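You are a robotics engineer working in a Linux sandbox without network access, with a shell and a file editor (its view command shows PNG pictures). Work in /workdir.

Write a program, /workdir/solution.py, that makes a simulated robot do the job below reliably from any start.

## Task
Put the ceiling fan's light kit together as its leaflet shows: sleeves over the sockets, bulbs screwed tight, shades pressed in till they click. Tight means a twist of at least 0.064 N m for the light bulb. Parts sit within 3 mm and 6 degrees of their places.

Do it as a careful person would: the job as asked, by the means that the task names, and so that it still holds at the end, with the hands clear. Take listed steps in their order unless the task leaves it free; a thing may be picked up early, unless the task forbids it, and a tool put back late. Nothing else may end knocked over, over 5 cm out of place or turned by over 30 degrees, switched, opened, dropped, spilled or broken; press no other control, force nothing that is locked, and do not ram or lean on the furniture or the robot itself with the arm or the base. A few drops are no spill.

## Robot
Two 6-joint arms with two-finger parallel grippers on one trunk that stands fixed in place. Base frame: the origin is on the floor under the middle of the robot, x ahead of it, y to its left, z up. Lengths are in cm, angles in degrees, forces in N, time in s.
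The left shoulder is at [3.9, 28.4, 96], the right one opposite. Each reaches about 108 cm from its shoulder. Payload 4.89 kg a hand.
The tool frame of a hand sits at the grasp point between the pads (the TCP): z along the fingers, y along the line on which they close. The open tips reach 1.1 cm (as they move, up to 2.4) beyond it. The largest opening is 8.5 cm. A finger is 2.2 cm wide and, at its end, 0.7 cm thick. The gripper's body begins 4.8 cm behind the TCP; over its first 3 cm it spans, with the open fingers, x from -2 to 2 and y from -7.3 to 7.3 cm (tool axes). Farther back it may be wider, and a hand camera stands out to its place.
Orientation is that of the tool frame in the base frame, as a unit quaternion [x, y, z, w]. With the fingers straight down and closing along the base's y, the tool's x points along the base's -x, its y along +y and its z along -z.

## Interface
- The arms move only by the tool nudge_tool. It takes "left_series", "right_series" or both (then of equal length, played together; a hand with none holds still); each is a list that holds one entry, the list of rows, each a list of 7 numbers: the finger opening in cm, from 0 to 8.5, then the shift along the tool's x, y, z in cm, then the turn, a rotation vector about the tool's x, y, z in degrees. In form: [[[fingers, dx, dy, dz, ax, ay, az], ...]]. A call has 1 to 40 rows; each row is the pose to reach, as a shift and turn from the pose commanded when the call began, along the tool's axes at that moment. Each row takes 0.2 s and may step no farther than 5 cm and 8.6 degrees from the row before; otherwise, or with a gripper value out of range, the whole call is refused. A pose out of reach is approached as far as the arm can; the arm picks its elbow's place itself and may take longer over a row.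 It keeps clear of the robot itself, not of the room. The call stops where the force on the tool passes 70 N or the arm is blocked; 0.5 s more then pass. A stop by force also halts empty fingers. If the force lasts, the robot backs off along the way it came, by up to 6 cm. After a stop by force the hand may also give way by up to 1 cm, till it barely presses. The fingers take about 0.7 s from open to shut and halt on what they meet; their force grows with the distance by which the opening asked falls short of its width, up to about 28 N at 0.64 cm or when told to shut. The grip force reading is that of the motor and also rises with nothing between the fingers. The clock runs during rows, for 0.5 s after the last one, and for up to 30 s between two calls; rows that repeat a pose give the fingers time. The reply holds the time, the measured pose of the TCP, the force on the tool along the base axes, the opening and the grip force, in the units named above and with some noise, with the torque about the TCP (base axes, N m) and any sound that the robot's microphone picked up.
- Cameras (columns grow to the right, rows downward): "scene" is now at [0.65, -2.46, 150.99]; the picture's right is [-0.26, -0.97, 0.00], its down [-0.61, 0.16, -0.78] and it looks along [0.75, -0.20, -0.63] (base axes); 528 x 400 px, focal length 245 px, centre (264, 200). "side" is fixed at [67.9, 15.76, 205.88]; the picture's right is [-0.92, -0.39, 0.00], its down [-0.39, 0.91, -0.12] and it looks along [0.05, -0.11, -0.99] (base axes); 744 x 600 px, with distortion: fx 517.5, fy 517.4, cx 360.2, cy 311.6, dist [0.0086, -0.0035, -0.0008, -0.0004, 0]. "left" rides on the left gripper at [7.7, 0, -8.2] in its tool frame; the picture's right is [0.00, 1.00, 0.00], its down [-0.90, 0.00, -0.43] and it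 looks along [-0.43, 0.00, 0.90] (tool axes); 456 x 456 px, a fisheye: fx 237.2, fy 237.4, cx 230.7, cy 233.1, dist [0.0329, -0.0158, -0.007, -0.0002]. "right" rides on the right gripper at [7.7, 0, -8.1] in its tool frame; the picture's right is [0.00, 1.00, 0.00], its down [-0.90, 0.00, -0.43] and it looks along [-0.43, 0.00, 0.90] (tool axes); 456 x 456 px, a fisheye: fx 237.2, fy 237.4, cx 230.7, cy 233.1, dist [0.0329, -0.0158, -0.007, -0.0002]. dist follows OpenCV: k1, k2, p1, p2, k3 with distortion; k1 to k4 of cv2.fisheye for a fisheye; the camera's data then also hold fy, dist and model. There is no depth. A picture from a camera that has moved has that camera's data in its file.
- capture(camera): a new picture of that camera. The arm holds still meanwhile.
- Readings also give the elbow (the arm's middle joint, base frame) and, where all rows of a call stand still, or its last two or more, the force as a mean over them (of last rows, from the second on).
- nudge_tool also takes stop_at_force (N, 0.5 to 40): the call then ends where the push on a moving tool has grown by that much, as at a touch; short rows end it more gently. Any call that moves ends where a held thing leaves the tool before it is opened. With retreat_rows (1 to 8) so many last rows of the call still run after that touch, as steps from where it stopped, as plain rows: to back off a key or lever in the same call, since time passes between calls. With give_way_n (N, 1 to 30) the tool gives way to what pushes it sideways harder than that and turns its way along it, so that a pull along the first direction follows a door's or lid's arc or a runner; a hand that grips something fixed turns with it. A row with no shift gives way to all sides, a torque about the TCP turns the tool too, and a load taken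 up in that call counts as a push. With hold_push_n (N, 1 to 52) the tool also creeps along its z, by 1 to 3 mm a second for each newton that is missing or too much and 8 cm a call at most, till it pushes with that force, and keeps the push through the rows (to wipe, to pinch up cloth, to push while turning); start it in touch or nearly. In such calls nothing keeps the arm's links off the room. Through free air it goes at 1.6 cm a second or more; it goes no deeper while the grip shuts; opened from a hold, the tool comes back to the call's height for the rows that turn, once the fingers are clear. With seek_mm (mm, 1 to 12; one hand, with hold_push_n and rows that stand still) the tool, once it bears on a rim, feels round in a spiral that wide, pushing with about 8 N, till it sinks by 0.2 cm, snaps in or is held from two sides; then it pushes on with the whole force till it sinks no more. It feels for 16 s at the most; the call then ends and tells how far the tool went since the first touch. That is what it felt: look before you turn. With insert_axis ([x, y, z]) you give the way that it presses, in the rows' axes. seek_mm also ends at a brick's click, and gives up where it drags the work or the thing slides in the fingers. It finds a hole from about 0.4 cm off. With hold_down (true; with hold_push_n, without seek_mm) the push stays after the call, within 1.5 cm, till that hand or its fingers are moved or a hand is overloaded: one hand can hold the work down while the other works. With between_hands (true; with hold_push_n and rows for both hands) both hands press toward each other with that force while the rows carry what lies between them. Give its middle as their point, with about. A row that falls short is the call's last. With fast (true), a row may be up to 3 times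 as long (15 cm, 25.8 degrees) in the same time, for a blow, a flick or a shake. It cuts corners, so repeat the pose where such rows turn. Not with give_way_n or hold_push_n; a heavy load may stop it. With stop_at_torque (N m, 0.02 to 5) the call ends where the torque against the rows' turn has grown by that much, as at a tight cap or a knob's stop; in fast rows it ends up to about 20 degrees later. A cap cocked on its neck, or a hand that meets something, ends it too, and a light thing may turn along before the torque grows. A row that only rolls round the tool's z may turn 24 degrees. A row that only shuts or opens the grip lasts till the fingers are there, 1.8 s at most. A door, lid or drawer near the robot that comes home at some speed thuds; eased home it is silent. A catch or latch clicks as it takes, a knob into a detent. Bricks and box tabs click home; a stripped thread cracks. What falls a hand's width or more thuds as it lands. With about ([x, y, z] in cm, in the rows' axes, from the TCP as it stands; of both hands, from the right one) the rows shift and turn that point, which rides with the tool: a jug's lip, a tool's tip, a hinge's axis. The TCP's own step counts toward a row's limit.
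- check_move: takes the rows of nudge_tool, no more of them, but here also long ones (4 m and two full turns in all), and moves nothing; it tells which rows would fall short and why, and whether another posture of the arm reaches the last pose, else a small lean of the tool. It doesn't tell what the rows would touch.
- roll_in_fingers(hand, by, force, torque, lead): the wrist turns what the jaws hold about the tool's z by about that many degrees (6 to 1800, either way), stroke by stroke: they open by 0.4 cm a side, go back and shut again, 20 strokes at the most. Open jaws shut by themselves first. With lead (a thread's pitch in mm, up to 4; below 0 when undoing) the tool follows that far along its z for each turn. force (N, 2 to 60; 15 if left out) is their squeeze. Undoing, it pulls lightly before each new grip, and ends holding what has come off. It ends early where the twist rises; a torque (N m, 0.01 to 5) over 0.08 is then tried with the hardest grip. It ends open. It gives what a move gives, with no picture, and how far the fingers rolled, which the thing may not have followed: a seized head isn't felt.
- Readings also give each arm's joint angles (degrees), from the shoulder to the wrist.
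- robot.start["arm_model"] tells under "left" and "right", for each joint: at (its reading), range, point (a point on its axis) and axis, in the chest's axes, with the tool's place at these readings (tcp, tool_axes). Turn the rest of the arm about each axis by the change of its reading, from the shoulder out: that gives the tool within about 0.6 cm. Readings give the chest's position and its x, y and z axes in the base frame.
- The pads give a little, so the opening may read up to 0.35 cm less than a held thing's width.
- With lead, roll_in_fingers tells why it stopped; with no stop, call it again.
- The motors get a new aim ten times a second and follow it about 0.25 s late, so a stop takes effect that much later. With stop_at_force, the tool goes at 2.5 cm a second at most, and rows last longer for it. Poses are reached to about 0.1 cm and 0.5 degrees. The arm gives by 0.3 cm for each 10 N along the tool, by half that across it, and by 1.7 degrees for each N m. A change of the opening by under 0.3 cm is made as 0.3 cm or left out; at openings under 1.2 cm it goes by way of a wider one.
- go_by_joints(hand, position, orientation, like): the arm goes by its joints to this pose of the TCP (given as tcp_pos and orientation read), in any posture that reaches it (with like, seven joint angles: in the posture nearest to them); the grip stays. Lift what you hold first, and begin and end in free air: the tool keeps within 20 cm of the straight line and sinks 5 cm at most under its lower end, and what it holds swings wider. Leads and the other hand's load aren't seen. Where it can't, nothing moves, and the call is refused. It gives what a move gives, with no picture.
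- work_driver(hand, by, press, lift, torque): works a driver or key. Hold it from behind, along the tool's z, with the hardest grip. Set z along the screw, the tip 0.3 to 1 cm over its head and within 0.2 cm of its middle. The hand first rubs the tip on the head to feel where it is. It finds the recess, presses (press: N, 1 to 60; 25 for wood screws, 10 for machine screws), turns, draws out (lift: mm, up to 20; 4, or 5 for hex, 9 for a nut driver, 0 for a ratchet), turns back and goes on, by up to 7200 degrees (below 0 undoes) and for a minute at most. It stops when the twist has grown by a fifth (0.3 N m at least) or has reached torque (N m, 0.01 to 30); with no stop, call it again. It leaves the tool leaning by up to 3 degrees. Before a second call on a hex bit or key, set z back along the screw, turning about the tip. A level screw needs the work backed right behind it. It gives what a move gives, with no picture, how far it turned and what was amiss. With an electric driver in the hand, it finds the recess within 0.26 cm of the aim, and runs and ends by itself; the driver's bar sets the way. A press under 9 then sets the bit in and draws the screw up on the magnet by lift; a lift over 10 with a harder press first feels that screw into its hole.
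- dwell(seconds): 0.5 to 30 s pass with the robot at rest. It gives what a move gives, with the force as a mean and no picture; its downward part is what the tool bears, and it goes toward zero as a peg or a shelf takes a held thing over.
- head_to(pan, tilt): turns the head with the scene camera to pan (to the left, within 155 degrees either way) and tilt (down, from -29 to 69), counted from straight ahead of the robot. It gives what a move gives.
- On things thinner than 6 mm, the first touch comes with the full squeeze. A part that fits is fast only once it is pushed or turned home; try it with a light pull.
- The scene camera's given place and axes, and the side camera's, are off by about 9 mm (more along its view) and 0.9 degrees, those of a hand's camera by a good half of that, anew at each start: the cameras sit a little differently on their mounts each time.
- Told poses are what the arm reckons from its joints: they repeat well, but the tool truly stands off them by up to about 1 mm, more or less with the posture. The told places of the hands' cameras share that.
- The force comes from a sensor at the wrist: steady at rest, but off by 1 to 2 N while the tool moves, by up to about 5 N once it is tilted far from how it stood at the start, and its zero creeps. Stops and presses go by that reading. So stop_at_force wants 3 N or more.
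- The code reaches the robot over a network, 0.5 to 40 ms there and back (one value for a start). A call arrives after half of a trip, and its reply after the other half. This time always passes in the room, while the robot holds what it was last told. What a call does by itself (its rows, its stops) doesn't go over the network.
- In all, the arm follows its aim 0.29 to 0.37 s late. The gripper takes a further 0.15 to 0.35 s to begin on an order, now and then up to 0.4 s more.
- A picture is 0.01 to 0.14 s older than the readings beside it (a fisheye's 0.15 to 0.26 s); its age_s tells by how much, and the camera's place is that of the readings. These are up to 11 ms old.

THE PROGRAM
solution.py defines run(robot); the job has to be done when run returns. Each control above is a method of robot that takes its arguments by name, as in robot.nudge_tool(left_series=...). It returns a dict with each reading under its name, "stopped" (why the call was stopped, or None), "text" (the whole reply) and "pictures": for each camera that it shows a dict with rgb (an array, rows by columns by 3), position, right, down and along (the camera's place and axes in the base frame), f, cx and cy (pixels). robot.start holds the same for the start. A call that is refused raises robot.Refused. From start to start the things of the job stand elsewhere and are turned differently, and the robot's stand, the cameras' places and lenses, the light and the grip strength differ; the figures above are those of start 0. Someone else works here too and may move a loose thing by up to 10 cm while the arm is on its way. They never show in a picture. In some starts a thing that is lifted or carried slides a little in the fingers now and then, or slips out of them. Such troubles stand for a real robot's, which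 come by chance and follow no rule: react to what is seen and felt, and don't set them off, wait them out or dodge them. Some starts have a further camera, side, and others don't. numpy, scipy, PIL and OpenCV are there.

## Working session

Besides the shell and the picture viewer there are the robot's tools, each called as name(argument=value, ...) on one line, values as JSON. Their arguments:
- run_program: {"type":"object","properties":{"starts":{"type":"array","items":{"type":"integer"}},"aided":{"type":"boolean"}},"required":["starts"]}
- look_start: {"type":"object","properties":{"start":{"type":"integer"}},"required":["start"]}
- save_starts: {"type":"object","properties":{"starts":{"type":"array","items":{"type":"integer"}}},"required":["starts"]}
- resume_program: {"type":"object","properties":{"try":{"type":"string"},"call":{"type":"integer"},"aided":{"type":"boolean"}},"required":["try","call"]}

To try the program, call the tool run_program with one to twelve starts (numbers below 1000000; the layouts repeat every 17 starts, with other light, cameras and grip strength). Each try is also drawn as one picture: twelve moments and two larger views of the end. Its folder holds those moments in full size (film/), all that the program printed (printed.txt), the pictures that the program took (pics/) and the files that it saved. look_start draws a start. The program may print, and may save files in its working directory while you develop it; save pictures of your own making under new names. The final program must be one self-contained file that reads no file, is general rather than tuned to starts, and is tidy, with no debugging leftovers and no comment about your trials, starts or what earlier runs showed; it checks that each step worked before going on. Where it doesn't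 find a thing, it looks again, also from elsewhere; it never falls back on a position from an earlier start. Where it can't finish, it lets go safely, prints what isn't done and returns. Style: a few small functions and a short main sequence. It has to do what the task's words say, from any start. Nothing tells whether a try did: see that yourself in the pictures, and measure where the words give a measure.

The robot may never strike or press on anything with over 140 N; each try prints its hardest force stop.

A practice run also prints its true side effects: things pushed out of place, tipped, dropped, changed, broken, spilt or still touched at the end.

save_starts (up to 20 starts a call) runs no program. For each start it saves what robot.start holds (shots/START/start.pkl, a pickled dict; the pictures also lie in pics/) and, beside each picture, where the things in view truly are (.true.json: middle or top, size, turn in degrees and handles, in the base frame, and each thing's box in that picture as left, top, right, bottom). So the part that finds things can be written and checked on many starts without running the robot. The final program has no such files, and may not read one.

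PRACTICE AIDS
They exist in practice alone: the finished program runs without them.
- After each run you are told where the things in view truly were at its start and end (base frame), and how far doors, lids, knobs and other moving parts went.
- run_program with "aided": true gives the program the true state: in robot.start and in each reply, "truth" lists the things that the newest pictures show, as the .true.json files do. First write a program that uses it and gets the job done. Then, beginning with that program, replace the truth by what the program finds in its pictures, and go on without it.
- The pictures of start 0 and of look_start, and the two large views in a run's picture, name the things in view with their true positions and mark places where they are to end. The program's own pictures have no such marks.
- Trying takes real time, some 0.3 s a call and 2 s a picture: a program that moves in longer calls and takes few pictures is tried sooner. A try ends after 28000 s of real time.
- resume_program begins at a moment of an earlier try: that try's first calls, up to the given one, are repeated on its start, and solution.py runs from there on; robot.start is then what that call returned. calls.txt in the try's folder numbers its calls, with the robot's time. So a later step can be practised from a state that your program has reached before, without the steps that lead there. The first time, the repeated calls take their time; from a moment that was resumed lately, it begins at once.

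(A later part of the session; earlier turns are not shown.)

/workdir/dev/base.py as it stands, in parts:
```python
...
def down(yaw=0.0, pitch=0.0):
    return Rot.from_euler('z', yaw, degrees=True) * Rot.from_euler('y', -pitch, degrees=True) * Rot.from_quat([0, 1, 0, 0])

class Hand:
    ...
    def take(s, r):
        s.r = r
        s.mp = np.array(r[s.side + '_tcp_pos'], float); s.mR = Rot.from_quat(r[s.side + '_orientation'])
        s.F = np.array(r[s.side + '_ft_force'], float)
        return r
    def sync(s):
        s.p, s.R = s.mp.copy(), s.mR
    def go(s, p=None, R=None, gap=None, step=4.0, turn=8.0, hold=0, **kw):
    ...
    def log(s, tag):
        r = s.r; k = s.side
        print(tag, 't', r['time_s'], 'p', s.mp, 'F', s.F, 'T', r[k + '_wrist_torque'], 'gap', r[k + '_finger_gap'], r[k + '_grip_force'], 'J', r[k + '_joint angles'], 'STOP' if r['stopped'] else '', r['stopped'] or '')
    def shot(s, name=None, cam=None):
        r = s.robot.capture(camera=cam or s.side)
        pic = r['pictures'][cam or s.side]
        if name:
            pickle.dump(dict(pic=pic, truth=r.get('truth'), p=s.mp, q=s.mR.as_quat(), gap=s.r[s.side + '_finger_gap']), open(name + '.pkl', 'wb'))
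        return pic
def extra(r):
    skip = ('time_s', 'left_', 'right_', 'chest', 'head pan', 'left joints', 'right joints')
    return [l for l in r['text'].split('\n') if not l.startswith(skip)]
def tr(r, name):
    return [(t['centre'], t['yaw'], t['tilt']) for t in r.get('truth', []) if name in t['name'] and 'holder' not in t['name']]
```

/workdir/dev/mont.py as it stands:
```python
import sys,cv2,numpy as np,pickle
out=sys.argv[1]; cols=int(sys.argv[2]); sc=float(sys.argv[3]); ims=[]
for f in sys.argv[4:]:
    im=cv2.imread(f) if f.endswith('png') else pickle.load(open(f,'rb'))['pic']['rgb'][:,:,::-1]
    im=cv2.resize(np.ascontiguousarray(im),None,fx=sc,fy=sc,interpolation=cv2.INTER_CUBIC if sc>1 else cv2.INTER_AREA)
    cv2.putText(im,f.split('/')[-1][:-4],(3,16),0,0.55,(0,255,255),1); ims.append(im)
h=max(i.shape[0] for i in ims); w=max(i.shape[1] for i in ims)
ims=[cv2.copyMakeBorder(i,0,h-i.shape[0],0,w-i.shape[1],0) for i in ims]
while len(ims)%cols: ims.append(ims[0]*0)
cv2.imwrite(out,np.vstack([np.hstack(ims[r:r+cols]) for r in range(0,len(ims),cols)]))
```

run_program(starts=[0], aided=true)

```text
start 0: the program ran to its end; ended at 180 s after 47 calls; force stops 0; side effects: none; picture: runs/006_start0/film.png
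truly, at the start (base frame, cm): fan light fitter middle [81.9, -18.0, 89.6], turned -102.0 degrees; socket sleeve middle [71.0, 16.3, 87.5], turned -15.0 degrees; socket sleeve middle [69.5, 10.3, 87.5], turned -11.0 degrees; socket sleeve middle [100.6, 15.0, 87.5], turned -28.0 degrees; light bulb middle [71.6, 3.9, 90.5], turned -9.0 degrees; bell shade middle [74.9, -38.2, 90.2], turned 5.0 degrees; light bulb middle [78.0, 2.9, 90.5], turned -9.0 degrees; bell shade middle [94.4, -37.1, 90.2], turned -7.0 degrees; light bulb middle [84.4, 1.8, 90.5], turned -9.0 degrees; bell shade middle [74.6, -53.0, 90.2], turned -26.0 degrees; light kit leaflet middle [84.9, 38.7, 99.1], turned -90.0 degrees
truly, at the end (base frame, cm): fan light fitter middle [82.1, -17.5, 89.6], turned -98.0 degrees; socket sleeve middle [71.0, 16.3, 87.5], turned -15.0 degrees; socket sleeve middle [77.2, -9.6, 91.5], turned 82.0 degrees; socket sleeve middle [100.6, 15.0, 87.5], turned -28.0 degrees; light bulb middle [77.1, -9.6, 96.0], turned 4.0 degrees; bell shade middle [74.9, -38.2, 90.2], turned 5.0 degrees; light bulb middle [78.0, 2.9, 90.5], turned -9.0 degrees; bell shade middle [94.4, -37.1, 90.2], turned -7.0 degrees; light bulb middle [84.4, 1.8, 90.5], turned -9.0 degrees; bell shade middle [74.6, -53.0, 90.2], turned -26.0 degrees; bulb holder middle [78.0, 2.9, 86.9], turned -99.0 degrees; hall chest first centre drawer middle [79.9, -3.0, 72.1], slid to 0.0 (shut 0.0, open 30.0)
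truly, parts that move: hall chest first centre drawer slides from 0 (shut) to 300 (open) mm: 0 at the start, 0 to 0 on the way, 0 at the end; hall chest first left drawer slides from 0 (shut) to 300 (open) mm: 0 at the start, 0 to 0 on the way, 0 at the end; hall chest second centre drawer slides from 0 (shut) to 300 (open) mm: 0 at the start, 0 to 0 on the way, 0 at the end; hall chest first right drawer slides from 0 (shut) to 300 (open) mm: 0 at the start, 0 to 0 on the way, 0 at the end
.07 -9.65 97.91] F [-2.1  0.6  0.9] T [0.04, 0.1, -0.01] gap 3.35 16.1 J [14.8, 41.6, 0.0, 56.7, 98.3, 90.6, 14.9] STOP stopped in row 2 (right hand): it sank and bears again, or is held from two sides; the commanded pose is now the measured one
['the right tool went since the first touch: [-0.22, 0.15, -0.36]', 'stopped in row 2 (right hand): it sank and bears again, or is held from two sides; the commanded pose is now the measured one']
[([77.1, -9.7, 96.7], -9.0, 0), ([78.0, 2.9, 90.5], -9.0, 0), ([84.4, 1.8, 90.5], -9.0, 0)] [([82.2, -17.5, 89.6], -98.0, 0)]
roll t 66.1 p [77.09 -9.64 97.79] F [-0.7 -0.4 -0.1] T [0.06, -0.1, 0.01] gap 4.88 0.0 J [14.9, 41.8, 0.0, 56.5, 98.1, 90.8, 15.0]  
['fingers rolled: 180.0', 'strokes: 3']
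[([77.1, -9.6, 96.6], 170.0, 0), ([78.0, 2.9, 90.5], -9.0, 0), ([84.4, 1.8, 90.5], -9.0, 0)] [([82.2, -17.5, 89.6], -98.0, 0)]
roll t 86.3 p [77.14 -9.63 97.68] F [-0.5  0.2 -0.4] T [-0.02, -0.06, -0.01] gap 5.08 0.1 J [14.8, 41.8, 0.0, 56.7, 98.4, 90.6, 15.0]  
['fingers rolled: 180.0', 'strokes: 3']
[([77.1, -9.6, 96.5], -10.0, 0), ([78.0, 2.9, 90.5], -9.0, 0), ([84.4, 1.8, 90.5], -9.0, 0)] [([82.2, -17.5, 89.6], -98.0, 0)]
roll t 107.7 p [77.11 -9.62 97.58] F [-0.8  0.   0. ] T [0.01, -0.1, -0.01] gap 5.08 0.1 J [14.8, 41.8, 0.0, 56.8, 98.4, 90.7, 15.3]  
['fingers rolled: 180.0', 'strokes: 3']
[([77.1, -9.6, 96.4], 170.0, 0), ([78.0, 2.9, 90.5], -9.0, 0), ([84.4, 1.8, 90.5], -9.0, 0)] [([82.2, -17.5, 89.6], -98.0, 0)]
roll t 128.8 p [77.1  -9.62 97.49] F [-0.2  0.3 -0.5] T [-0.02, -0.03, 0.0] gap 5.08 0.0 J [14.8, 41.7, 0.0, 57.3, 99.0, 90.6, 15.5]  
['fingers rolled: 180.0', 'strokes: 3']
[([77.1, -9.6, 96.2], -11.0, 0), ([78.0, 2.9, 90.5], -9.0, 0), ([84.4, 1.8, 90.5], -9.0, 0)] [([82.2, -17.5, 89.6], -98.0, 0)]
roll t 149.7 p [77.09 -9.62 97.38] F [-0.4  0.3 -0.3] T [-0.05, -0.06, -0.01] gap 5.08 0.0 J [14.8, 41.7, 0.0, 57.3, 98.9, 90.6, 15.9]  
['fingers rolled: 180.0', 'strokes: 3']
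[([77.1, -9.6, 96.1], 168.0, 0), ([78.0, 2.9, 90.5], -9.0, 0), ([84.4, 1.8, 90.5], -9.0, 0)] [([82.2, -17.5, 89.6], -98.0, 0)]
roll t 177.8 p [77.11 -9.61 97.27] F [-1.   0.2 -0.5] T [-0.03, -0.13, 0.01] gap 5.08 0.0 J [14.9, 41.8, 0.0, 57.3, 99.1, 90.9, -0.5] STOP the twist at the wrist rose to the torque asked for
['fingers rolled: 141.0', 'strokes: 4', 'stopped: the twist at the wrist rose to the torque asked for']
[([77.1, -9.6, 96.0], 4.0, 0), ([78.0, 2.9, 90.5], -9.0, 0), ([84.4, 1.8, 90.5], -9.0, 0)] [([82.1, -17.5, 89.6], -98.0, 0)]
```

```bash
cd /workdir; D=$(ls -d runs/* | tail -1); cut -c1-330 $D/printed.txt; python3 dev/mont.py pics/a.png 4 1 $D/{over,down,after,bheld,bover,bdown,bseek,bafter}.pkl
```

```text
at sleeve t 6.0 p [69.52 10.34 90.  ] F [-0.7  0.3  0.2] T [-0.03, -0.08, 0.01] gap 4.52 0.0 J [30.1, 50.8, 0.0, 51.8, 102.6, 89.8, 100.0]  
grip t 7.9 p [69.52 10.34 90.  ] F [-0.3 -0.1  0.1] T [0.03, -0.03, 0.0] gap 2.37 18.6 J [30.0, 50.9, 0.0, 51.8, 102.6, 89.8, 100.0]  
[]
over t 13.4 p [77.27 -9.79 98.24] F [-0.5  0.2  0. ] T [-0.04, -0.06, 0.0] gap 2.31 17.2 J [14.5, 41.8, 0.0, 55.9, 97.4, 90.1, 14.4]  
down t 14.8 p [77.28 -9.8  97.59] F [-0.3  0.4  0.8] T [-0.07, -0.02, 0.0] gap 2.31 16.9 J [14.5, 41.9, 0.0, 56.5, 98.2, 90.1, 14.4] STOP stopped in row 4 (right hand): the force on the tool changed by as much as was asked; the commanded pose now lies on the row's line, as far along as the tool got
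["stopped in row 4 (right hand): the force on the tool changed by as much as was asked; the commanded pose now lies on the row's line, as far along as the tool got"]
seek t 22.8 p [77.38 -9.69 95.19] F [-0.2 -0.3  0.3] T [0.04, -0.02, 0.0] gap 2.27 16.5 J [14.7, 42.4, 0.0, 59.5, 102.3, 90.6, 14.7] STOP stopped in row 2 (right hand): it sank and bears again, or is held from two sides; the commanded pose is now the measured one
['the right tool went since the first touch: [0.08, 0.11, -2.43]', 'stopped in row 2 (right hand): it sank and bears again, or is held from two sides; the commanded pose is now the measured one']
[([71.0, 16.3, 87.5], -15.0, 0), ([77.4, -9.7, 92.7], 67.0, 4), ([100.6, 15.0, 87.5], -28.0, 0)] [([81.9, -18.0, 89.6], -102.0, 0)]
[([71.0, 16.3, 87.5], -15.0, 0), ([77.4, -9.7, 91.5], 78.0, 0), ([100.6, 15.0, 87.5], -28.0, 0)]
at bulb t 28.5 p [71.59  3.93 91.72] F [-0.6  0.   0.3] T [0.0, -0.08, 0.02] gap 5.53 0.0 J [25.6, 46.5, 0.0, 57.3, 104.1, 90.7, 25.6]  
grip t 30.9 p [71.59  3.93 91.73] F [-0.7  0.3  0.3] T [-0.03, -0.1, 0.02] gap 3.35 16.5 J [25.6, 46.5, 0.0, 57.3, 104.1, 90.7, 25.6]  
[]
lift t 32.6 p [71.62  3.95 94.05] F [-0.5  0.4 -0.4] T [-0.04, -0.07, 0.0] gap 3.35 15.4 J [25.6, 45.7, 0.0, 55.3, 101.3, 90.7, 25.6]  
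[]
over t 36.5 p [77.23 -9.84 99.02] F [-0.4  0.7 -0.3] T [-0.08, -0.05, 0.02] gap 3.35 15.9 J [14.6, 41.1, 0.0, 56.0, 97.5, 90.7, 14.6]  
down t 38.6 p [77.32 -9.77 98.19] F [ 1.2  1.5 -0.1] T [0.0, -0.09, 0.01] gap 3.35 16.2 J [14.6, 41.4, 0.0, 56.7, 98.7, 90.6, 14.6] STOP stopped in row 8 (right hand): the force on the tool changed by as much as was asked; the commanded pose now lies on the row's line, as far along as the tool got
["stopped in row 8 (right hand): the force on the tool changed by as much as was asked; the commanded pose now lies on the row's line, as far along as the tool got"]
[([77.3, -9.8, 97.0], -9.0, 0), ([78.0, 2.9, 90.5], -9.0, 0), ([84.4, 1.8, 90.5], -9.0, 0)]
seek t 46.0 p [77.07 -9.65 97.91] F [-2.1  0.6  0.9] T [0.04, 0.1, -0.01] gap 3.35 16.1 J [14.8, 41.6, 0.0, 56.7, 98.3, 90.6, 14.9] STOP stopped in row 2 (right hand): it sank and bears again, or is held from two sides; the commanded pose is now the measured one
['the right tool went since the first touch: [-0.22, 0.15, -0.36]', 'stopped in row 2 (right hand): it sank and bears again, or is held from two sides; the commanded pose is now the measured one']
[([77.1, -9.7, 96.7], -9.0, 0), ([78.0, 2.9, 90.5], -9.0, 0), ([84.4, 1.8, 90.5], -9.0, 0)] [([82.2, -17.5, 89.6], -98.0, 0)]
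roll t 66.1 p [77.09 -9.64 97.79] F [-0.7 -0.4 -0.1] T [0.06, -0.1, 0.01] gap 4.88 0.0 J [14.9, 41.8, 0.0, 56.5, 98.1, 90.8, 15.0]  
['fingers rolled: 180.0', 'strokes: 3']
[([77.1, -9.6, 96.6], 170.0, 0), ([78.0, 2.9, 90.5], -9.0, 0), ([84.4, 1.8, 90.5], -9.0, 0)] [([82.2, -17.5, 89.6], -98.0, 0)]
roll t 86.3 p [77.14 -9.63 97.68] F [-0.5  0.2 -0.4] T [-0.02, -0.06, -0.01] gap 5.08 0.1 J [14.8, 41.8, 0.0, 56.7, 98.4, 90.6, 15.0]  
['fingers rolled: 180.0', 'strokes: 3']
[([77.1, -9.6, 96.5], -10.0, 0), ([78.0, 2.9, 90.5], -9.0, 0), ([84.4, 1.8, 90.5], -9.0, 0)] [([82.2, -17.5, 89.6], -98.0, 0)]
roll t 107.7 p [77.11 -9.62 97.58] F [-0.8  0.   0. ] T [0.01, -0.1, -0.01] gap 5.08 0.1 J [14.8, 41.8, 0.0, 56.8, 98.4, 90.7, 15.3]  
['fingers rolled: 180.0', 'strokes: 3']
[([77.1, -9.6, 96.4], 170.0, 0), ([78.0, 2.9, 90.5], -9.0, 0), ([84.4, 1.8, 90.5], -9.0, 0)] [([82.2, -17.5, 89.6], -98.0, 0)]
roll t 128.8 p [77.1  -9.62 97.49] F [-0.2  0.3 -0.5] T [-0.02, -0.03, 0.0] gap 5.08 0.0 J [14.8, 41.7, 0.0, 57.3, 99.0, 90.6, 15.5]  
['fingers rolled: 180.0', 'strokes: 3']
[([77.1, -9.6, 96.2], -11.0, 0), ([78.0, 2.9, 90.5], -9.0, 0), ([84.4, 1.8, 90.5], -9.0, 0)] [([82.2, -17.5, 89.6], -98.0, 0)]
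roll t 149.7 p [77.09 -9.62 97.38] F [-0.4  0.3 -0.3] T [-0.05, -0.06, -0.01] gap 5.08 0.0 J [14.8, 41.7, 0.0, 57.3, 98.9, 90.6, 15.9]  
['fingers rolled: 180.0', 'strokes: 3']
[([77.1, -9.6, 96.1], 168.0, 0), ([78.0, 2.9, 90.5], -9.0, 0), ([84.4, 1.8, 90.5], -9.0, 0)] [([82.2, -17.5, 89.6], -98.0, 0)]
roll t 177.8 p [77.11 -9.61 97.27] F [-1.   0.2 -0.5] T [-0.03, -0.13, 0.01] gap 5.08 0.0 J [14.9, 41.8, 0.0, 57.3, 99.1, 90.9, -0.5] STOP the twist at the wrist rose to the torque asked for
['fingers rolled: 141.0', 'strokes: 4', 'stopped: the twist at the wrist rose to the torque asked for']
[([77.1, -9.6, 96.0], 4.0, 0), ([78.0, 2.9, 90.5], -9.0, 0), ([84.4, 1.8, 90.5], -9.0, 0)] [([82.1, -17.5, 89.6], -98.0, 0)]
```

View /workdir/pics/a.png

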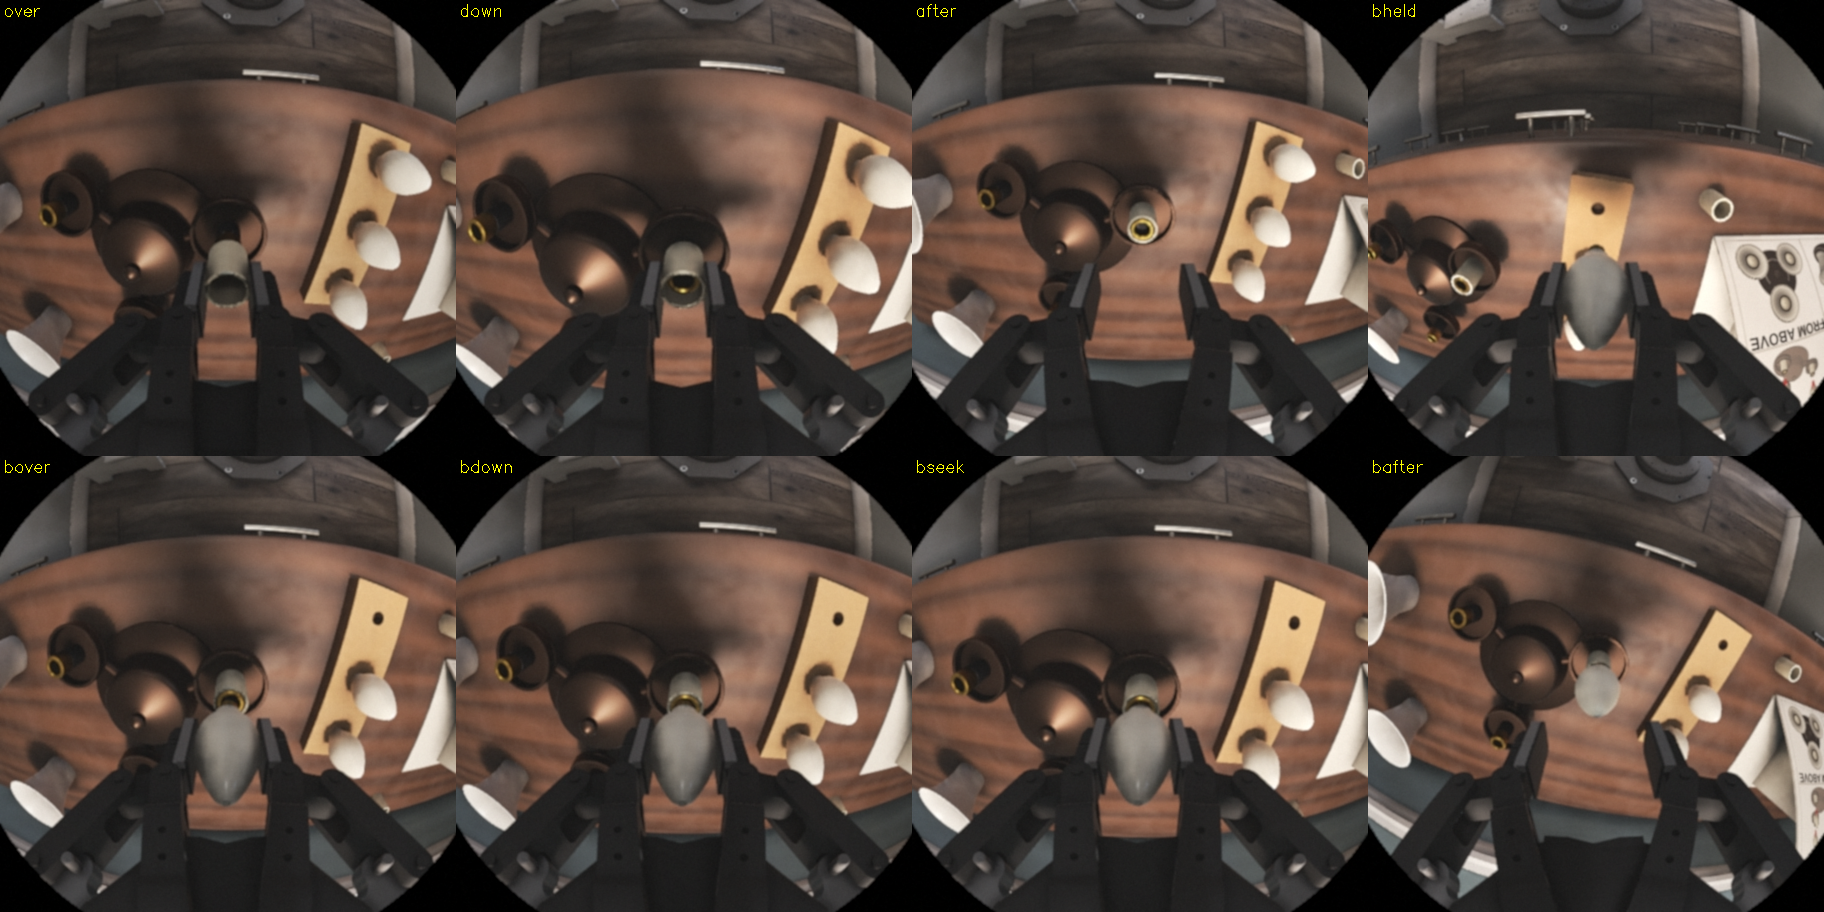

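```bash
cd /workdir; tail -3 runs/006_start0/calls.txt; cat >> dev/base.py <<'E'
def still(H, n=2, **kw):
    r = H.take(H.robot.nudge_tool(**{H.side + '_series': [[[H.gap, 0, 0, 0, 0, 0, 0]] * n]}, **kw)); H.sync(); return r
def tool(az, tilt, roll=0.0):
    return down(az, tilt) * Rot.from_euler('z', roll, degrees=True)
def socks(r):
    t = [t for t in r['truth'] if 'fitter' in t['name']][0]
    u = np.radians(t['yaw'] + 90); hub = np.array(t['centre'][:2]) - 2.05 * np.array([np.cos(u), np.sin(u)])
    return hub, [hub + 8.2 * np.array([np.cos(u + k * 2 * np.pi / 3), np.sin(u + k * 2 * np.pi / 3)]) for k in range(3)]
E
cat > dev/t5.py <<'E'
def run(robot):
    R = Hand.__new__(Hand); R.robot, R.side, R.gap = robot, 'right', 5.5
    R.take(robot.dwell(seconds=0.5)); R.sync()
    R.go(R.p + [0, 0, 3]); 
    Q = tool(0, 30, 90); z = Q.apply([0, 0, 1]); c = np.array([74.9, -38.2, 85.8]); g = np.array([-4.9, 0, 8.55])
    R.go(c + g - 6 * z + [0, 0, 6], Q, gap=3.0); R.go(c + g - 5 * z); R.log('pre'); R.shot('pre')
    R.go(c + g, step=1, stop_at_force=4); R.log('in'); print(extra(R.r))
    R.go(gap=0, hold=2); R.log('grip'); R.shot('grip'); print(tr(robot.capture(camera='right'), 'shade'))
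    R.go(c + g + [0, 0, 2], step=1); R.take(robot.dwell(seconds=1)); R.log('lifted')
    R.go(c + g + [0, 0, 15.5]); R.shot('held'); r = robot.capture(camera='right'); print(tr(r, 'shade'))
    s = np.array([77.15, -9.6, 85.8])
    R.go(s + g + [0, 0, 15.5]); R.shot('above')
    R.go(s + g + [0, 0, 5.6], step=1.5, hold=2); R.shot('over'); R.log('over'); r = robot.capture(camera='right'); print(tr(r, 'shade'), tr(r, 'fitter'))
    r = R.go(s + g + [0, 0, 3], step=0.15, stop_at_force=4); R.log('down'); print(extra(r)); R.shot('down'); r = robot.capture(camera='right'); print(tr(r, 'shade'), tr(r, 'fitter'))
    for k in range(10):
        r = R.go(R.p - [0, 0, 0.15], hold=3, stop_at_force=35); R.log('push'); print(extra(r), tr(r, 'shade')[:1], tr(r, 'fitter'))
        if 'click' in r['text']: break
    R.shot('pushed')
    R.go(R.p + [0, 0, 0.3], stop_at_force=35); R.go(gap=2.5, hold=2); R.go(R.p - 5 * z); R.shot('left'); r = robot.capture(camera='right'); print(tr(r, 'shade'), tr(r, 'fitter'))
E
sed -i 's/        s.take(robot.start); s.sync(); s.gap.*/        s.take(robot.start if "left_tcp_pos" in robot.start else robot.dwell(seconds=0.5)); s.sync(); s.gap = min(8.5, s.r[side + "_finger_gap"])/' dev/base.py
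cat dev/base.py dev/t5.py > solution.py
```

```text
45 179.2 s nudge_tool
46 180.2 s nudge_tool
47 180.2 s capture
```

resume_program(try="runs/006_start0", call=46, aided=true)

```text
start 0: the program ran to its end; ended at 222 s after 38 calls; force stops 0; side effects: none; picture: runs/007_start0/film.png
truly, at the start (base frame, cm): fan light fitter middle [81.9, -18.0, 89.6], turned -102.0 degrees; socket sleeve middle [71.0, 16.3, 87.5], turned -15.0 degrees; socket sleeve middle [69.5, 10.3, 87.5], turned -11.0 degrees; socket sleeve middle [100.6, 15.0, 87.5], turned -28.0 degrees; light bulb middle [71.6, 3.9, 90.5], turned -9.0 degrees; bell shade middle [74.9, -38.2, 90.2], turned 5.0 degrees; light bulb middle [78.0, 2.9, 90.5], turned -9.0 degrees; bell shade middle [94.4, -37.1, 90.2], turned -7.0 degrees; light bulb middle [84.4, 1.8, 90.5], turned -9.0 degrees; bell shade middle [74.6, -53.0, 90.2], turned -26.0 degrees; light kit leaflet middle [84.9, 38.7, 99.1], turned -90.0 degrees
truly, at the end (base frame, cm): fan light fitter middle [82.1, -17.5, 89.6], turned -98.0 degrees; socket sleeve middle [71.0, 16.3, 87.5], turned -15.0 degrees; socket sleeve middle [77.2, -9.6, 91.5], turned 81.0 degrees; socket sleeve middle [100.6, 15.0, 87.5], turned -28.0 degrees; light bulb middle [77.1, -9.6, 96.0], turned 4.0 degrees; bell shade middle [77.2, -9.6, 94.4], turned 10.0 degrees; light bulb middle [78.0, 2.9, 90.5], turned -9.0 degrees; bell shade middle [94.4, -37.1, 90.2], turned -7.0 degrees; light bulb middle [84.4, 1.8, 90.5], turned -9.0 degrees; bell shade middle [74.6, -53.0, 90.2], turned -26.0 degrees; bulb holder middle [78.0, 2.9, 86.9], turned -99.0 degrees; hall chest first centre drawer middle [79.9, -3.0, 72.1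], slid to 0.0 (shut 0.0, open 30.0)
truly, parts that move: hall chest first centre drawer slides from 0 (shut) to 300 (open) mm: 0 at the start, 0 to 0 on the way, 0 at the end; hall chest first left drawer slides from 0 (shut) to 300 (open) mm: 0 at the start, 0 to 0 on the way, 0 at the end; hall chest second centre drawer slides from 0 (shut) to 300 (open) mm: 0 at the start, 0 to 0 on the way, 0 at the end; hall chest first right drawer slides from 0 (shut) to 300 (open) mm: 0 at the start, 0 to 0 on the way, 0 at the end; hall chest second right drawer slides from 0 (shut) to 300 (open) mm: 0 at the start, 0 to 0 on the way, 0 at the end
, 0)]
push t 206.2 p [72.17 -9.61 99.69] F [-1.7 -1.1  5.9] T [0.12, -0.28, 0.1] gap 0.68 27.5 J [18.7, 25.4, 0.0, 93.3, 148.2, 99.4, 106.4]  
[] [([76.6, -9.6, 95.3], 5.0, 3)] [([82.1, -17.5, 89.6], -98.0, 0)]
push t 207.7 p [72.15 -9.61 99.68] F [-2.1 -1.1  7.1] T [0.11, -0.35, 0.09] gap 0.68 27.6 J [18.7, 25.4, 0.0, 93.4, 148.4, 99.4, 106.4]  
[] [([76.6, -9.6, 95.3], 5.0, 3)] [([82.1, -17.5, 89.6], -98.0, 0)]
push t 209.2 p [72.2  -9.61 99.65] F [-1.9 -2.  11. ] T [0.23, -0.4, 0.13] gap 0.68 27.7 J [18.7, 25.5, 0.0, 93.4, 148.6, 99.4, 106.4]  
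[] [([76.7, -9.6, 95.3], 5.0, 3)] [([82.1, -17.5, 89.6], -98.0, 0)]
push t 210.7 p [72.18 -9.6  99.64] F [-2.6 -1.9 12.3] T [0.22, -0.46, 0.13] gap 0.68 27.8 J [18.7, 25.5, 0.0, 93.5, 148.7, 99.5, 106.4]  
[] [([76.7, -9.6, 95.3], 5.0, 2)] [([82.1, -17.5, 89.6], -98.0, 0)]
push t 212.1 p [72.13 -9.58 99.62] F [-3.2 -1.8 15.6] T [0.17, -0.49, 0.11] gap 0.68 28.3 J [18.8, 25.5, 0.0, 93.6, 149.0, 99.6, 106.4]  
[] [([76.7, -9.6, 95.3], 5.0, 2)] [([82.1, -17.5, 89.6], -98.0, 0)]
push t 213.6 p [72.16 -9.58 99.62] F [-4.7 -2.2 17.4] T [0.18, -0.5, 0.11] gap 0.68 27.9 J [18.8, 25.5, 0.0, 93.6, 149.0, 99.6, 106.4]  
[] [([76.7, -9.6, 95.3], 5.0, 2)] [([82.1, -17.5, 89.6], -98.0, 0)]
push t 215.1 p [72.12 -9.57 99.6 ] F [-4.9 -1.8 19.4] T [0.13, -0.52, 0.09] gap 0.72 27.7 J [18.8, 25.5, 0.0, 93.7, 149.2, 99.7, 106.5]  
[] [([76.7, -9.6, 95.3], 5.0, 2)] [([82.1, -17.5, 89.6], -98.0, 0)]
push t 216.6 p [72.12 -9.56 99.59] F [-6.  -1.9 22.5] T [0.11, -0.61, 0.09] gap 0.72 27.6 J [18.8, 25.5, 0.0, 93.8, 149.5, 99.7, 106.4]  
[] [([76.7, -9.6, 95.3], 5.0, 2)] [([82.1, -17.5, 89.6], -98.0, 0)]
SHORT [72.24 -9.61 98.53] [72.18 -9.58 99.61] time_s: 220.4
left_tcp_pos: [44.99, 34.98, 120.01]
left_orientation: [0.0, 1.0, 0.0, 0.0]
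left_ft_force: [0.0, 0.8, -0.1]
left_mean force: [-0.09, 0.56, -0.26]
left_wrist_torque: [-0.13, 0.01, -0.03]
left_finger_gap: 8.52
left_grip_force: 0.0
left_joint angles: [-9.6, -15.3, 0.0, 94.7, 79.4, 90.0, -
SHORT [ 69.68        -9.58       103.94012702] [ 69.82  -9.61 102.88] time_s: 221.5
left_tcp_pos: [44.98, 34.98, 120.02]
left_orientation: [0.0, 1.0, 0.0, 0.0]
left_ft_force: [0.0, 0.3, -0.2]
left_wrist_torque: [-0.07, 0.02, -0.03]
left_finger_gap: 8.52
left_grip_force: 0.0
left_joint angles: [-9.6, -15.3, 0.0, 94.7, 79.3, 90.0, -9.6]
left_elbow: [-5.01, 39.41, 136.98
[([77.2, -9.6, 94.4], 10.0, 1), ([94.4, -37.1, 90.2], -7.0, 0), ([74.6, -53.0, 90.2], -26.0, 0)] [([82.1, -17.5, 89.6], -98.0, 0)]
```

```bash
cd /workdir; D=$(ls -d runs/* | tail -1); cut -c1-230 $D/printed.txt | head -18; python3 dev/mont.py pics/a.png 4 1 $D/{pre,grip,held,above,over,down,pushed,left}.pkl
```

```text
pre t 186.7 p [ 67.43 -38.2   98.72] F [-0.6 -1.  -1.3] T [0.17, -0.13, 0.11] gap 3.0 0.0 J [-11.4, 9.8, 0.0, 116.4, 155.7, 84.3, 80.1]  
in t 189.4 p [ 69.86 -38.21  94.35] F [-0.5 -0.8 -1.3] T [0.12, -0.12, 0.08] gap 3.0 0.0 J [-10.8, 16.9, 0.0, 115.2, 161.6, 84.5, 80.6]  
[]
grip t 191.1 p [ 69.88 -38.21  94.47] F [-0.1 -1.2  1.2] T [0.12, -0.47, 0.11] gap 0.75 28.1 J [-10.7, 16.9, 0.0, 115.4, 162.5, 84.8, 81.1]  
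[([74.6, -38.2, 90.2], 5.0, 0), ([94.4, -37.1, 90.2], -7.0, 0), ([74.6, -53.0, 90.2], -26.0, 0)]
lifted t 193.8 p [ 69.86 -38.21  96.34] F [-0.5 -0.9 -2.6] T [0.15, -0.04, 0.08] gap 0.68 27.5 J [-10.7, 15.0, 0.0, 113.9, 158.4, 84.9, 81.1]  
[([74.2, -38.2, 105.4], 5.0, 4), ([94.4, -37.1, 90.2], -7.0, 0), ([74.6, -53.0, 90.2], -26.0, 0)]
over t 200.2 p [72.26 -9.62 99.97] F [-0.7 -0.6 -2.9] T [0.1, -0.09, 0.09] gap 0.68 28.1 J [18.6, 25.4, 0.0, 92.6, 146.8, 99.2, 106.4]  
[([76.7, -9.6, 95.5], 5.0, 4), ([94.4, -37.1, 90.2], -7.0, 0), ([74.6, -53.0, 90.2], -26.0, 0)] [([82.1, -17.5, 89.6], -98.0, 0)]
down t 201.7 p [72.24 -9.61 99.73] F [-0.3 -0.8 -0.9] T [0.19, -0.16, 0.1] gap 0.68 28.0 J [18.6, 25.5, 0.0, 92.9, 147.4, 99.1, 106.4] STOP stopped in row 5 (right hand): the force on the tool changed by as much as was asked; the 
["stopped in row 5 (right hand): the force on the tool changed by as much as was asked; the commanded pose now lies on the row's line, as far along as the tool got"]
[([76.7, -9.6, 95.3], 5.0, 4), ([94.4, -37.1, 90.2], -7.0, 0), ([74.6, -53.0, 90.2], -26.0, 0)] [([82.1, -17.5, 89.6], -98.0, 0)]
push t 203.2 p [72.22 -9.61 99.73] F [-0.9 -0.7  0.9] T [0.14, -0.24, 0.07] gap 0.68 27.8 J [18.6, 25.5, 0.0, 93.0, 147.6, 99.2, 106.4]  
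[] [([76.7, -9.6, 95.3], 5.0, 4)] [([82.1, -17.5, 89.6], -98.0, 0)]
push t 204.7 p [72.19 -9.61 99.71] F [-1.5 -0.8  4.1] T [0.12, -0.28, 0.09] gap 0.68 27.9 J [18.7, 25.4, 0.0, 93.2, 148.0, 99.3, 106.4]  
[] [([76.7, -9.6, 95.3], 5.0, 3)] [([82.1, -17.5, 89.6], -98.0, 0)]
push t 206.2 p [72.17 -9.61 99.69] F [-1.7 -1.1  5.9] T [0.12, -0.28, 0.1] gap 0.68 27.5 J [18.7, 25.4, 0.0, 93.3, 148.2, 99.4, 106.4]  
[] [([76.6, -9.6, 95.3], 5.0, 3)] [([82.1, -17.5, 89.6], -98.0, 0)]
```

View /workdir/pics/a.png

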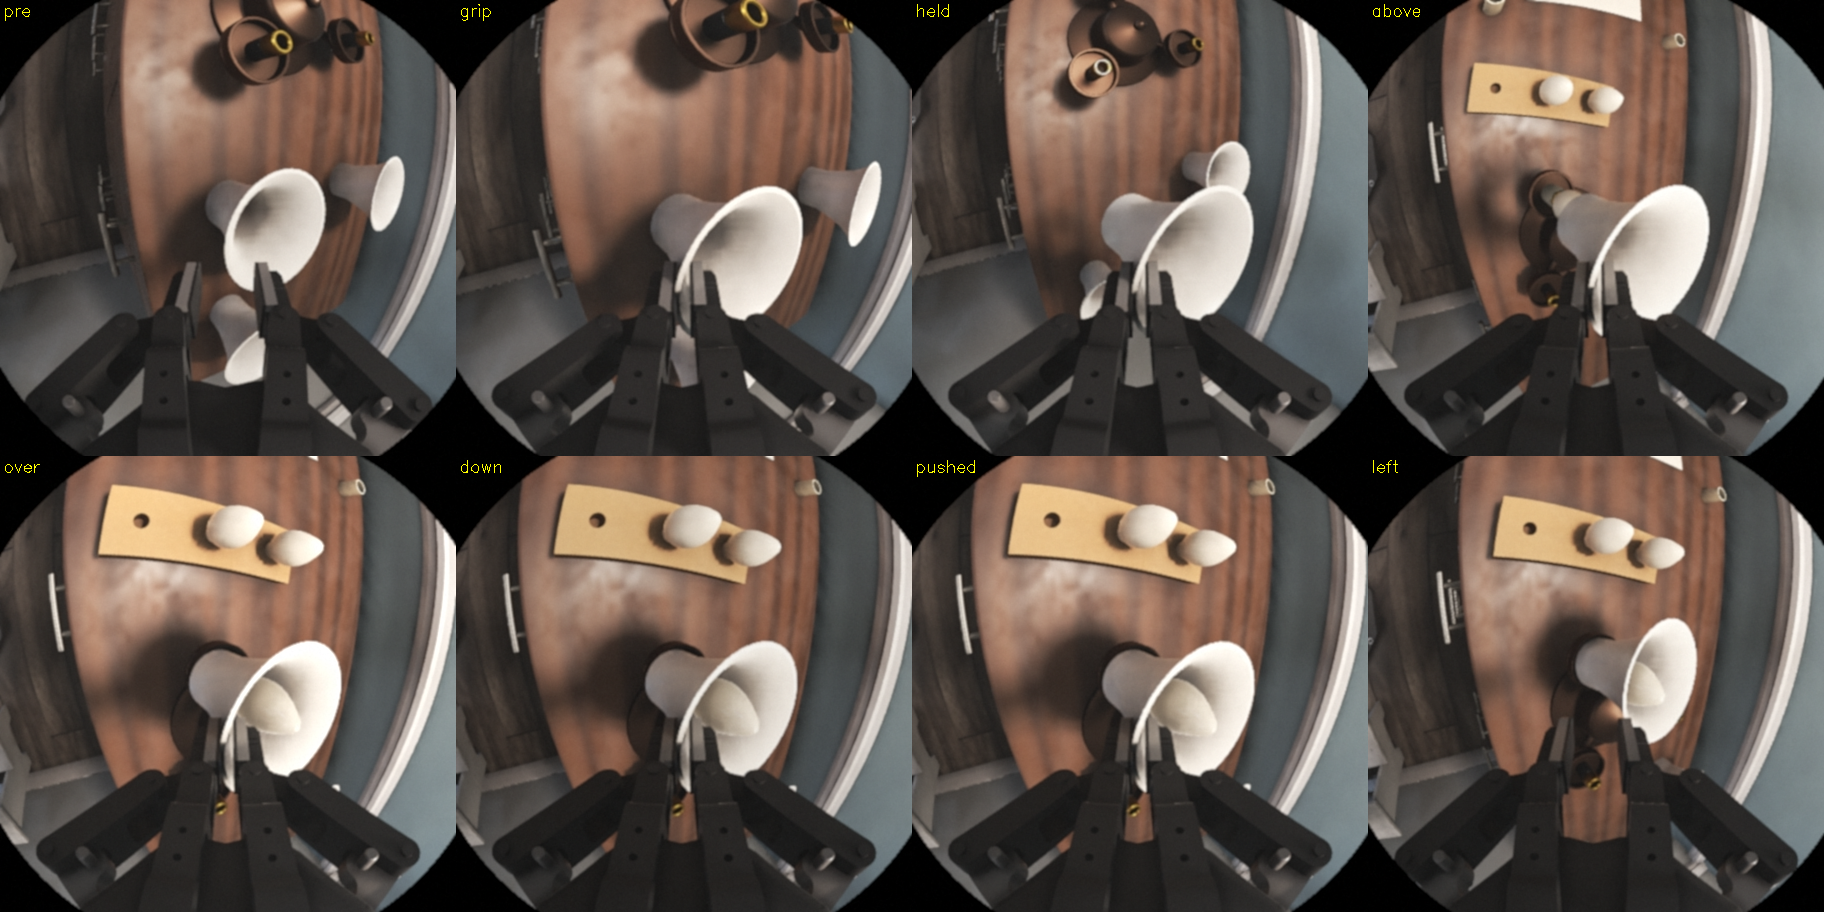

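```bash
cd /workdir; tail -2 runs/007_start0/calls.txt; cat > dev/t6.py <<'E'
def run(robot):
    R = Hand(robot, 'right')
    R.go(R.p + [0, 0, 3]); 
    s = np.array([77.15, -9.6, 0])
    R.go(s + [0, 0, 106], down(0), gap=8.5, hold=2); R.shot('before')
    R.go(s + [0, 0, 101]); R.log('pre')
    r = R.go(s + [0, 0, 98], step=0.15, stop_at_force=4); R.log('touch'); R.shot('touch')
    for k in range(14):
        r = R.go(R.p - [0, 0, 0.12], hold=3, stop_at_force=35); R.log('push'); print(extra(r), tr(r, 'shade')[:1], tr(r, 'fitter'))
        if 'click' in r['text']: break
    R.shot('pushed')
    R.sync(); R.go(s + [0, 0, 106]); R.shot('after'); r = robot.capture(camera='right'); print(tr(r, 'shade'), tr(r, 'fitter'))
E
cat dev/base.py dev/t6.py > solution.py
```

```text
83 221.6 s capture
84 221.6 s capture
```

resume_program(try="runs/007_start0", call=82, aided=true)

```text
start 0: the program ran to its end; ended at 252 s after 24 calls; force stops 0; side effects: none; picture: runs/008_start0/film.png
truly, at the start (base frame, cm): fan light fitter middle [81.9, -18.0, 89.6], turned -102.0 degrees; socket sleeve middle [71.0, 16.3, 87.5], turned -15.0 degrees; socket sleeve middle [69.5, 10.3, 87.5], turned -11.0 degrees; socket sleeve middle [100.6, 15.0, 87.5], turned -28.0 degrees; light bulb middle [71.6, 3.9, 90.5], turned -9.0 degrees; bell shade middle [74.9, -38.2, 90.2], turned 5.0 degrees; light bulb middle [78.0, 2.9, 90.5], turned -9.0 degrees; bell shade middle [94.4, -37.1, 90.2], turned -7.0 degrees; light bulb middle [84.4, 1.8, 90.5], turned -9.0 degrees; bell shade middle [74.6, -53.0, 90.2], turned -26.0 degrees; light kit leaflet middle [84.9, 38.7, 99.1], turned -90.0 degrees
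truly, at the end (base frame, cm): fan light fitter middle [82.1, -17.5, 89.6], turned -98.0 degrees; socket sleeve middle [71.0, 16.3, 87.5], turned -15.0 degrees; socket sleeve middle [77.2, -9.6, 91.5], turned 81.0 degrees; socket sleeve middle [100.6, 15.0, 87.5], turned -28.0 degrees; light bulb middle [77.1, -9.6, 96.0], turned 4.0 degrees; bell shade middle [77.1, -9.6, 94.3], turned 11.0 degrees; light bulb middle [78.0, 2.9, 90.5], turned -9.0 degrees; bell shade middle [94.4, -37.1, 90.2], turned -7.0 degrees; light bulb middle [84.4, 1.8, 90.5], turned -9.0 degrees; bell shade middle [74.6, -53.0, 90.2], turned -26.0 degrees; bulb holder middle [78.0, 2.9, 86.9], turned -99.0 degrees; hall chest first centre drawer middle [79.9, -3.0, 72.1], slid to 0.0 (shut 0.0, open 30.0)
truly, parts that move: hall chest first centre drawer slides from 0 (shut) to 300 (open) mm: 0 at the start, 0 to 0 on the way, 0 at the end; hall chest first right drawer slides from 0 (shut) to 300 (open) mm: 0 at the start, 0 to 0 on the way, 0 at the end; hall chest second right drawer slides from 0 (shut) to 300 (open) mm: 0 at the start, 0 to 0 on the way, 0 at the end
.01] gap 8.55 0.6 J [14.6, 41.5, 0.0, 54.2, 95.5, 90.0, 14.6]  
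[] [([77.1, -9.6, 94.3], 10.0, 0)] [([82.1, -17.5, 89.6], -98.0, 0)]
push t 235.9 p [77.18 -9.69 99.57] F [-1.2 -1.   8. ] T [-0.15, -0.2, 0.0] gap 8.64 1.6 J [14.6, 41.3, 0.0, 54.7, 96.0, 90.2, 14.6]  
[] [([77.1, -9.6, 94.3], 10.0, 0)] [([82.1, -17.5, 89.6], -98.0, 0)]
push t 237.4 p [77.15 -9.57 99.35] F [-1.   0.4  4.3] T [-0.05, -0.1, 0.02] gap 8.72 1.8 J [14.7, 41.4, 0.0, 54.9, 96.2, 90.1, 14.6]  
[] [([77.1, -9.6, 94.3], 10.0, 0)] [([82.1, -17.5, 89.6], -98.0, 0)]
push t 238.8 p [77.16 -9.54 99.22] F [-0.6 -0.3  4.9] T [0.04, -0.07, 0.0] gap 8.72 1.7 J [14.6, 41.5, 0.0, 55.0, 96.4, 90.0, 14.6]  
[] [([77.2, -9.6, 94.3], 10.0, 0)] [([82.1, -17.5, 89.6], -98.0, 0)]
push t 240.3 p [77.17 -9.55 99.06] F [-1.1 -0.1  4.8] T [0.01, -0.16, 0.01] gap 8.76 1.0 J [14.7, 41.5, 0.0, 55.1, 96.6, 90.0, 14.6]  
[] [([77.2, -9.6, 94.3], 11.0, 0)] [([82.1, -17.5, 89.6], -98.0, 0)]
push t 241.8 p [77.17 -9.55 99.03] F [-0.7  0.1  5.9] T [-0.04, -0.09, 0.01] gap 8.76 1.5 J [14.7, 41.5, 0.0, 55.2, 96.6, 90.1, 14.6]  
[] [([77.2, -9.6, 94.3], 11.0, 0)] [([82.1, -17.5, 89.6], -98.0, 0)]
push t 243.3 p [77.2  -9.57 99.01] F [-1.  -0.1  8. ] T [0.0, -0.11, 0.01] gap 8.8 2.7 J [14.6, 41.5, 0.0, 55.3, 96.8, 90.0, 14.6]  
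[] [([77.2, -9.6, 94.3], 11.0, 0)] [([82.1, -17.5, 89.6], -98.0, 0)]
push t 244.8 p [77.21 -9.57 99.  ] F [-0.9 -0.3  9.8] T [0.01, -0.09, 0.01] gap 8.8 3.5 J [14.6, 41.5, 0.0, 55.3, 96.8, 90.0, 14.6]  
[] [([77.2, -9.6, 94.3], 11.0, 0)] [([82.1, -17.5, 89.6], -98.0, 0)]
push t 246.3 p [77.22 -9.56 99.  ] F [-1.3 -1.  11.6] T [0.06, -0.09, 0.01] gap 8.8 2.6 J [14.6, 41.5, 0.0, 55.3, 96.8, 90.0, 14.6]  
[] [([77.2, -9.6, 94.3], 11.0, 0)] [([82.1, -17.5, 89.6], -98.0, 0)]
push t 247.8 p [77.22 -9.56 99.  ] F [-1.8 -0.3 13.6] T [-0.05, -0.13, 0.0] gap 8.8 3.0 J [14.6, 41.5, 0.0, 55.3, 96.9, 90.0, 14.6]  
[] [([77.2, -9.6, 94.3], 11.0, 0)] [([82.1, -17.5, 89.6], -98.0, 0)]
push t 249.2 p [77.23 -9.56 99.  ] F [-1.9 -0.5 15.4] T [-0.03, -0.1, 0.0] gap 8.8 3.6 J [14.6, 41.5, 0.0, 55.3, 97.0, 90.0, 14.6]  
[] [([77.2, -9.6, 94.3], 11.0, 0)] [([82.1, -17.5, 89.6], -98.0, 0)]
push t 250.7 p [77.22 -9.56 98.99] F [-1.5 -0.8 18.5] T [-0.01, -0.04, 0.01] gap 8.8 3.6 J [14.6, 41.5, 0.0, 55.5, 97.1, 90.1, 14.6]  
[] [([77.2, -9.6, 94.3], 11.0, 0)] [([82.1, -17.5, 89.6], -98.0, 0)]
[([77.1, -9.6, 94.3], 11.0, 0), ([94.4, -37.1, 90.2], -7.0, 0), ([74.6, -53.0, 90.2], -26.0, 0)] [([82.1, -17.5, 89.6], -98.0, 0)]
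```

```bash
cd /workdir; D=$(ls -d runs/* | tail -1); cut -c1-200 $D/printed.txt | head -12; python3 dev/mont.py pics/a.png 4 1 $D/{before,touch,pushed,after}.pkl
```

```text
pre t 227.0 p [ 77.16  -9.56 101.02] F [-0.7 -0.1  0.2] T [0.02, -0.09, 0.0] gap 8.52 0.1 J [14.7, 41.4, 0.0, 52.4, 93.4, 90.0, 14.6]  
touch t 229.9 p [77.17 -9.55 99.72] F [-0.7 -0.2  0.9] T [0.02, -0.11, 0.0] gap 8.52 0.3 J [14.6, 41.5, 0.0, 54.1, 95.3, 90.0, 14.6] STOP stopped in row 12 (right hand): the force on the tool changed 
push t 231.4 p [77.16 -9.55 99.7 ] F [-0.5 -0.2  2.3] T [0.05, -0.08, 0.01] gap 8.52 0.6 J [14.6, 41.5, 0.0, 54.1, 95.3, 90.0, 14.6]  
[] [([77.1, -9.6, 94.3], 10.0, 0)] [([82.1, -17.5, 89.6], -98.0, 0)]
push t 232.9 p [77.16 -9.54 99.7 ] F [-0.9 -0.1  4.2] T [0.03, -0.11, 0.01] gap 8.52 0.9 J [14.6, 41.5, 0.0, 54.2, 95.4, 90.0, 14.6]  
[] [([77.1, -9.6, 94.3], 10.0, 0)] [([82.1, -17.5, 89.6], -98.0, 0)]
push t 234.4 p [77.17 -9.53 99.69] F [-0.9 -0.3  6.2] T [0.06, -0.09, 0.01] gap 8.55 0.6 J [14.6, 41.5, 0.0, 54.2, 95.5, 90.0, 14.6]  
[] [([77.1, -9.6, 94.3], 10.0, 0)] [([82.1, -17.5, 89.6], -98.0, 0)]
push t 235.9 p [77.18 -9.69 99.57] F [-1.2 -1.   8. ] T [-0.15, -0.2, 0.0] gap 8.64 1.6 J [14.6, 41.3, 0.0, 54.7, 96.0, 90.2, 14.6]  
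[] [([77.1, -9.6, 94.3], 10.0, 0)] [([82.1, -17.5, 89.6], -98.0, 0)]
push t 237.4 p [77.15 -9.57 99.35] F [-1.   0.4  4.3] T [-0.05, -0.1, 0.02] gap 8.72 1.8 J [14.7, 41.4, 0.0, 54.9, 96.2, 90.1, 14.6]  
[] [([77.1, -9.6, 94.3], 10.0, 0)] [([82.1, -17.5, 89.6], -98.0, 0)]
```

View /workdir/pics/a.png

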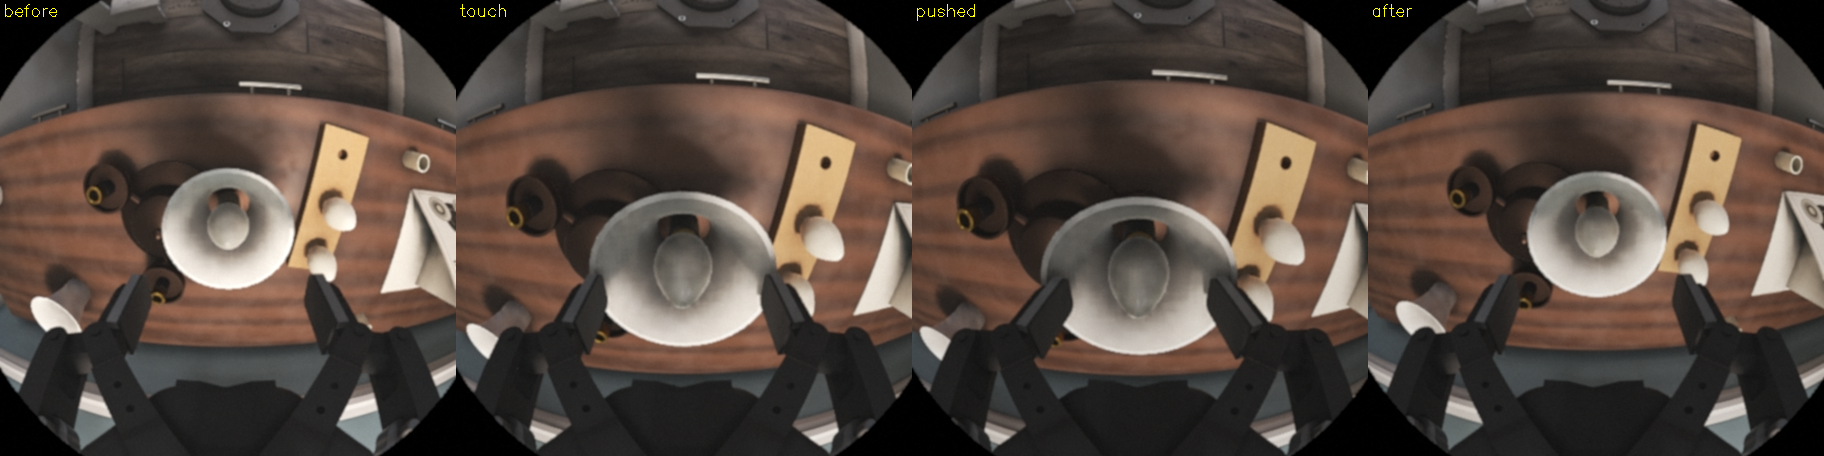

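```bash
cd /workdir; cat > dev/t6.py <<'E'
def run(robot):
    R = Hand(robot, 'right')
    R.go(R.p + [0, 0, 3]); 
    s = np.array([77.15, -9.6, 0])
    R.go(s + [0, 0, 106], down(0), gap=7.6, hold=2)
    R.go(s + [0, 0, 101]); R.log('pre')
    r = R.go(s + [0, 0, 98], step=0.15, stop_at_force=4); R.log('touch'); R.shot('touch')
    for k in range(16):
        r = R.go(R.p - [0, 0, 0.2], hold=3, stop_at_force=35); print(R.mp, R.F, r['right_finger_gap'], extra(r), tr(r, 'shade')[:1], tr(r, 'fitter'))
        if 'click' in r['text'] or R.F[2] > 50: break
    R.shot('pushed')
    R.sync(); R.go(s + [0, 0, 106]); R.shot('after'); r = robot.capture(camera='right'); print(tr(r, 'shade'), tr(r, 'fitter'))
E
cat dev/base.py dev/t6.py > solution.py
```

```text
(no output)
```

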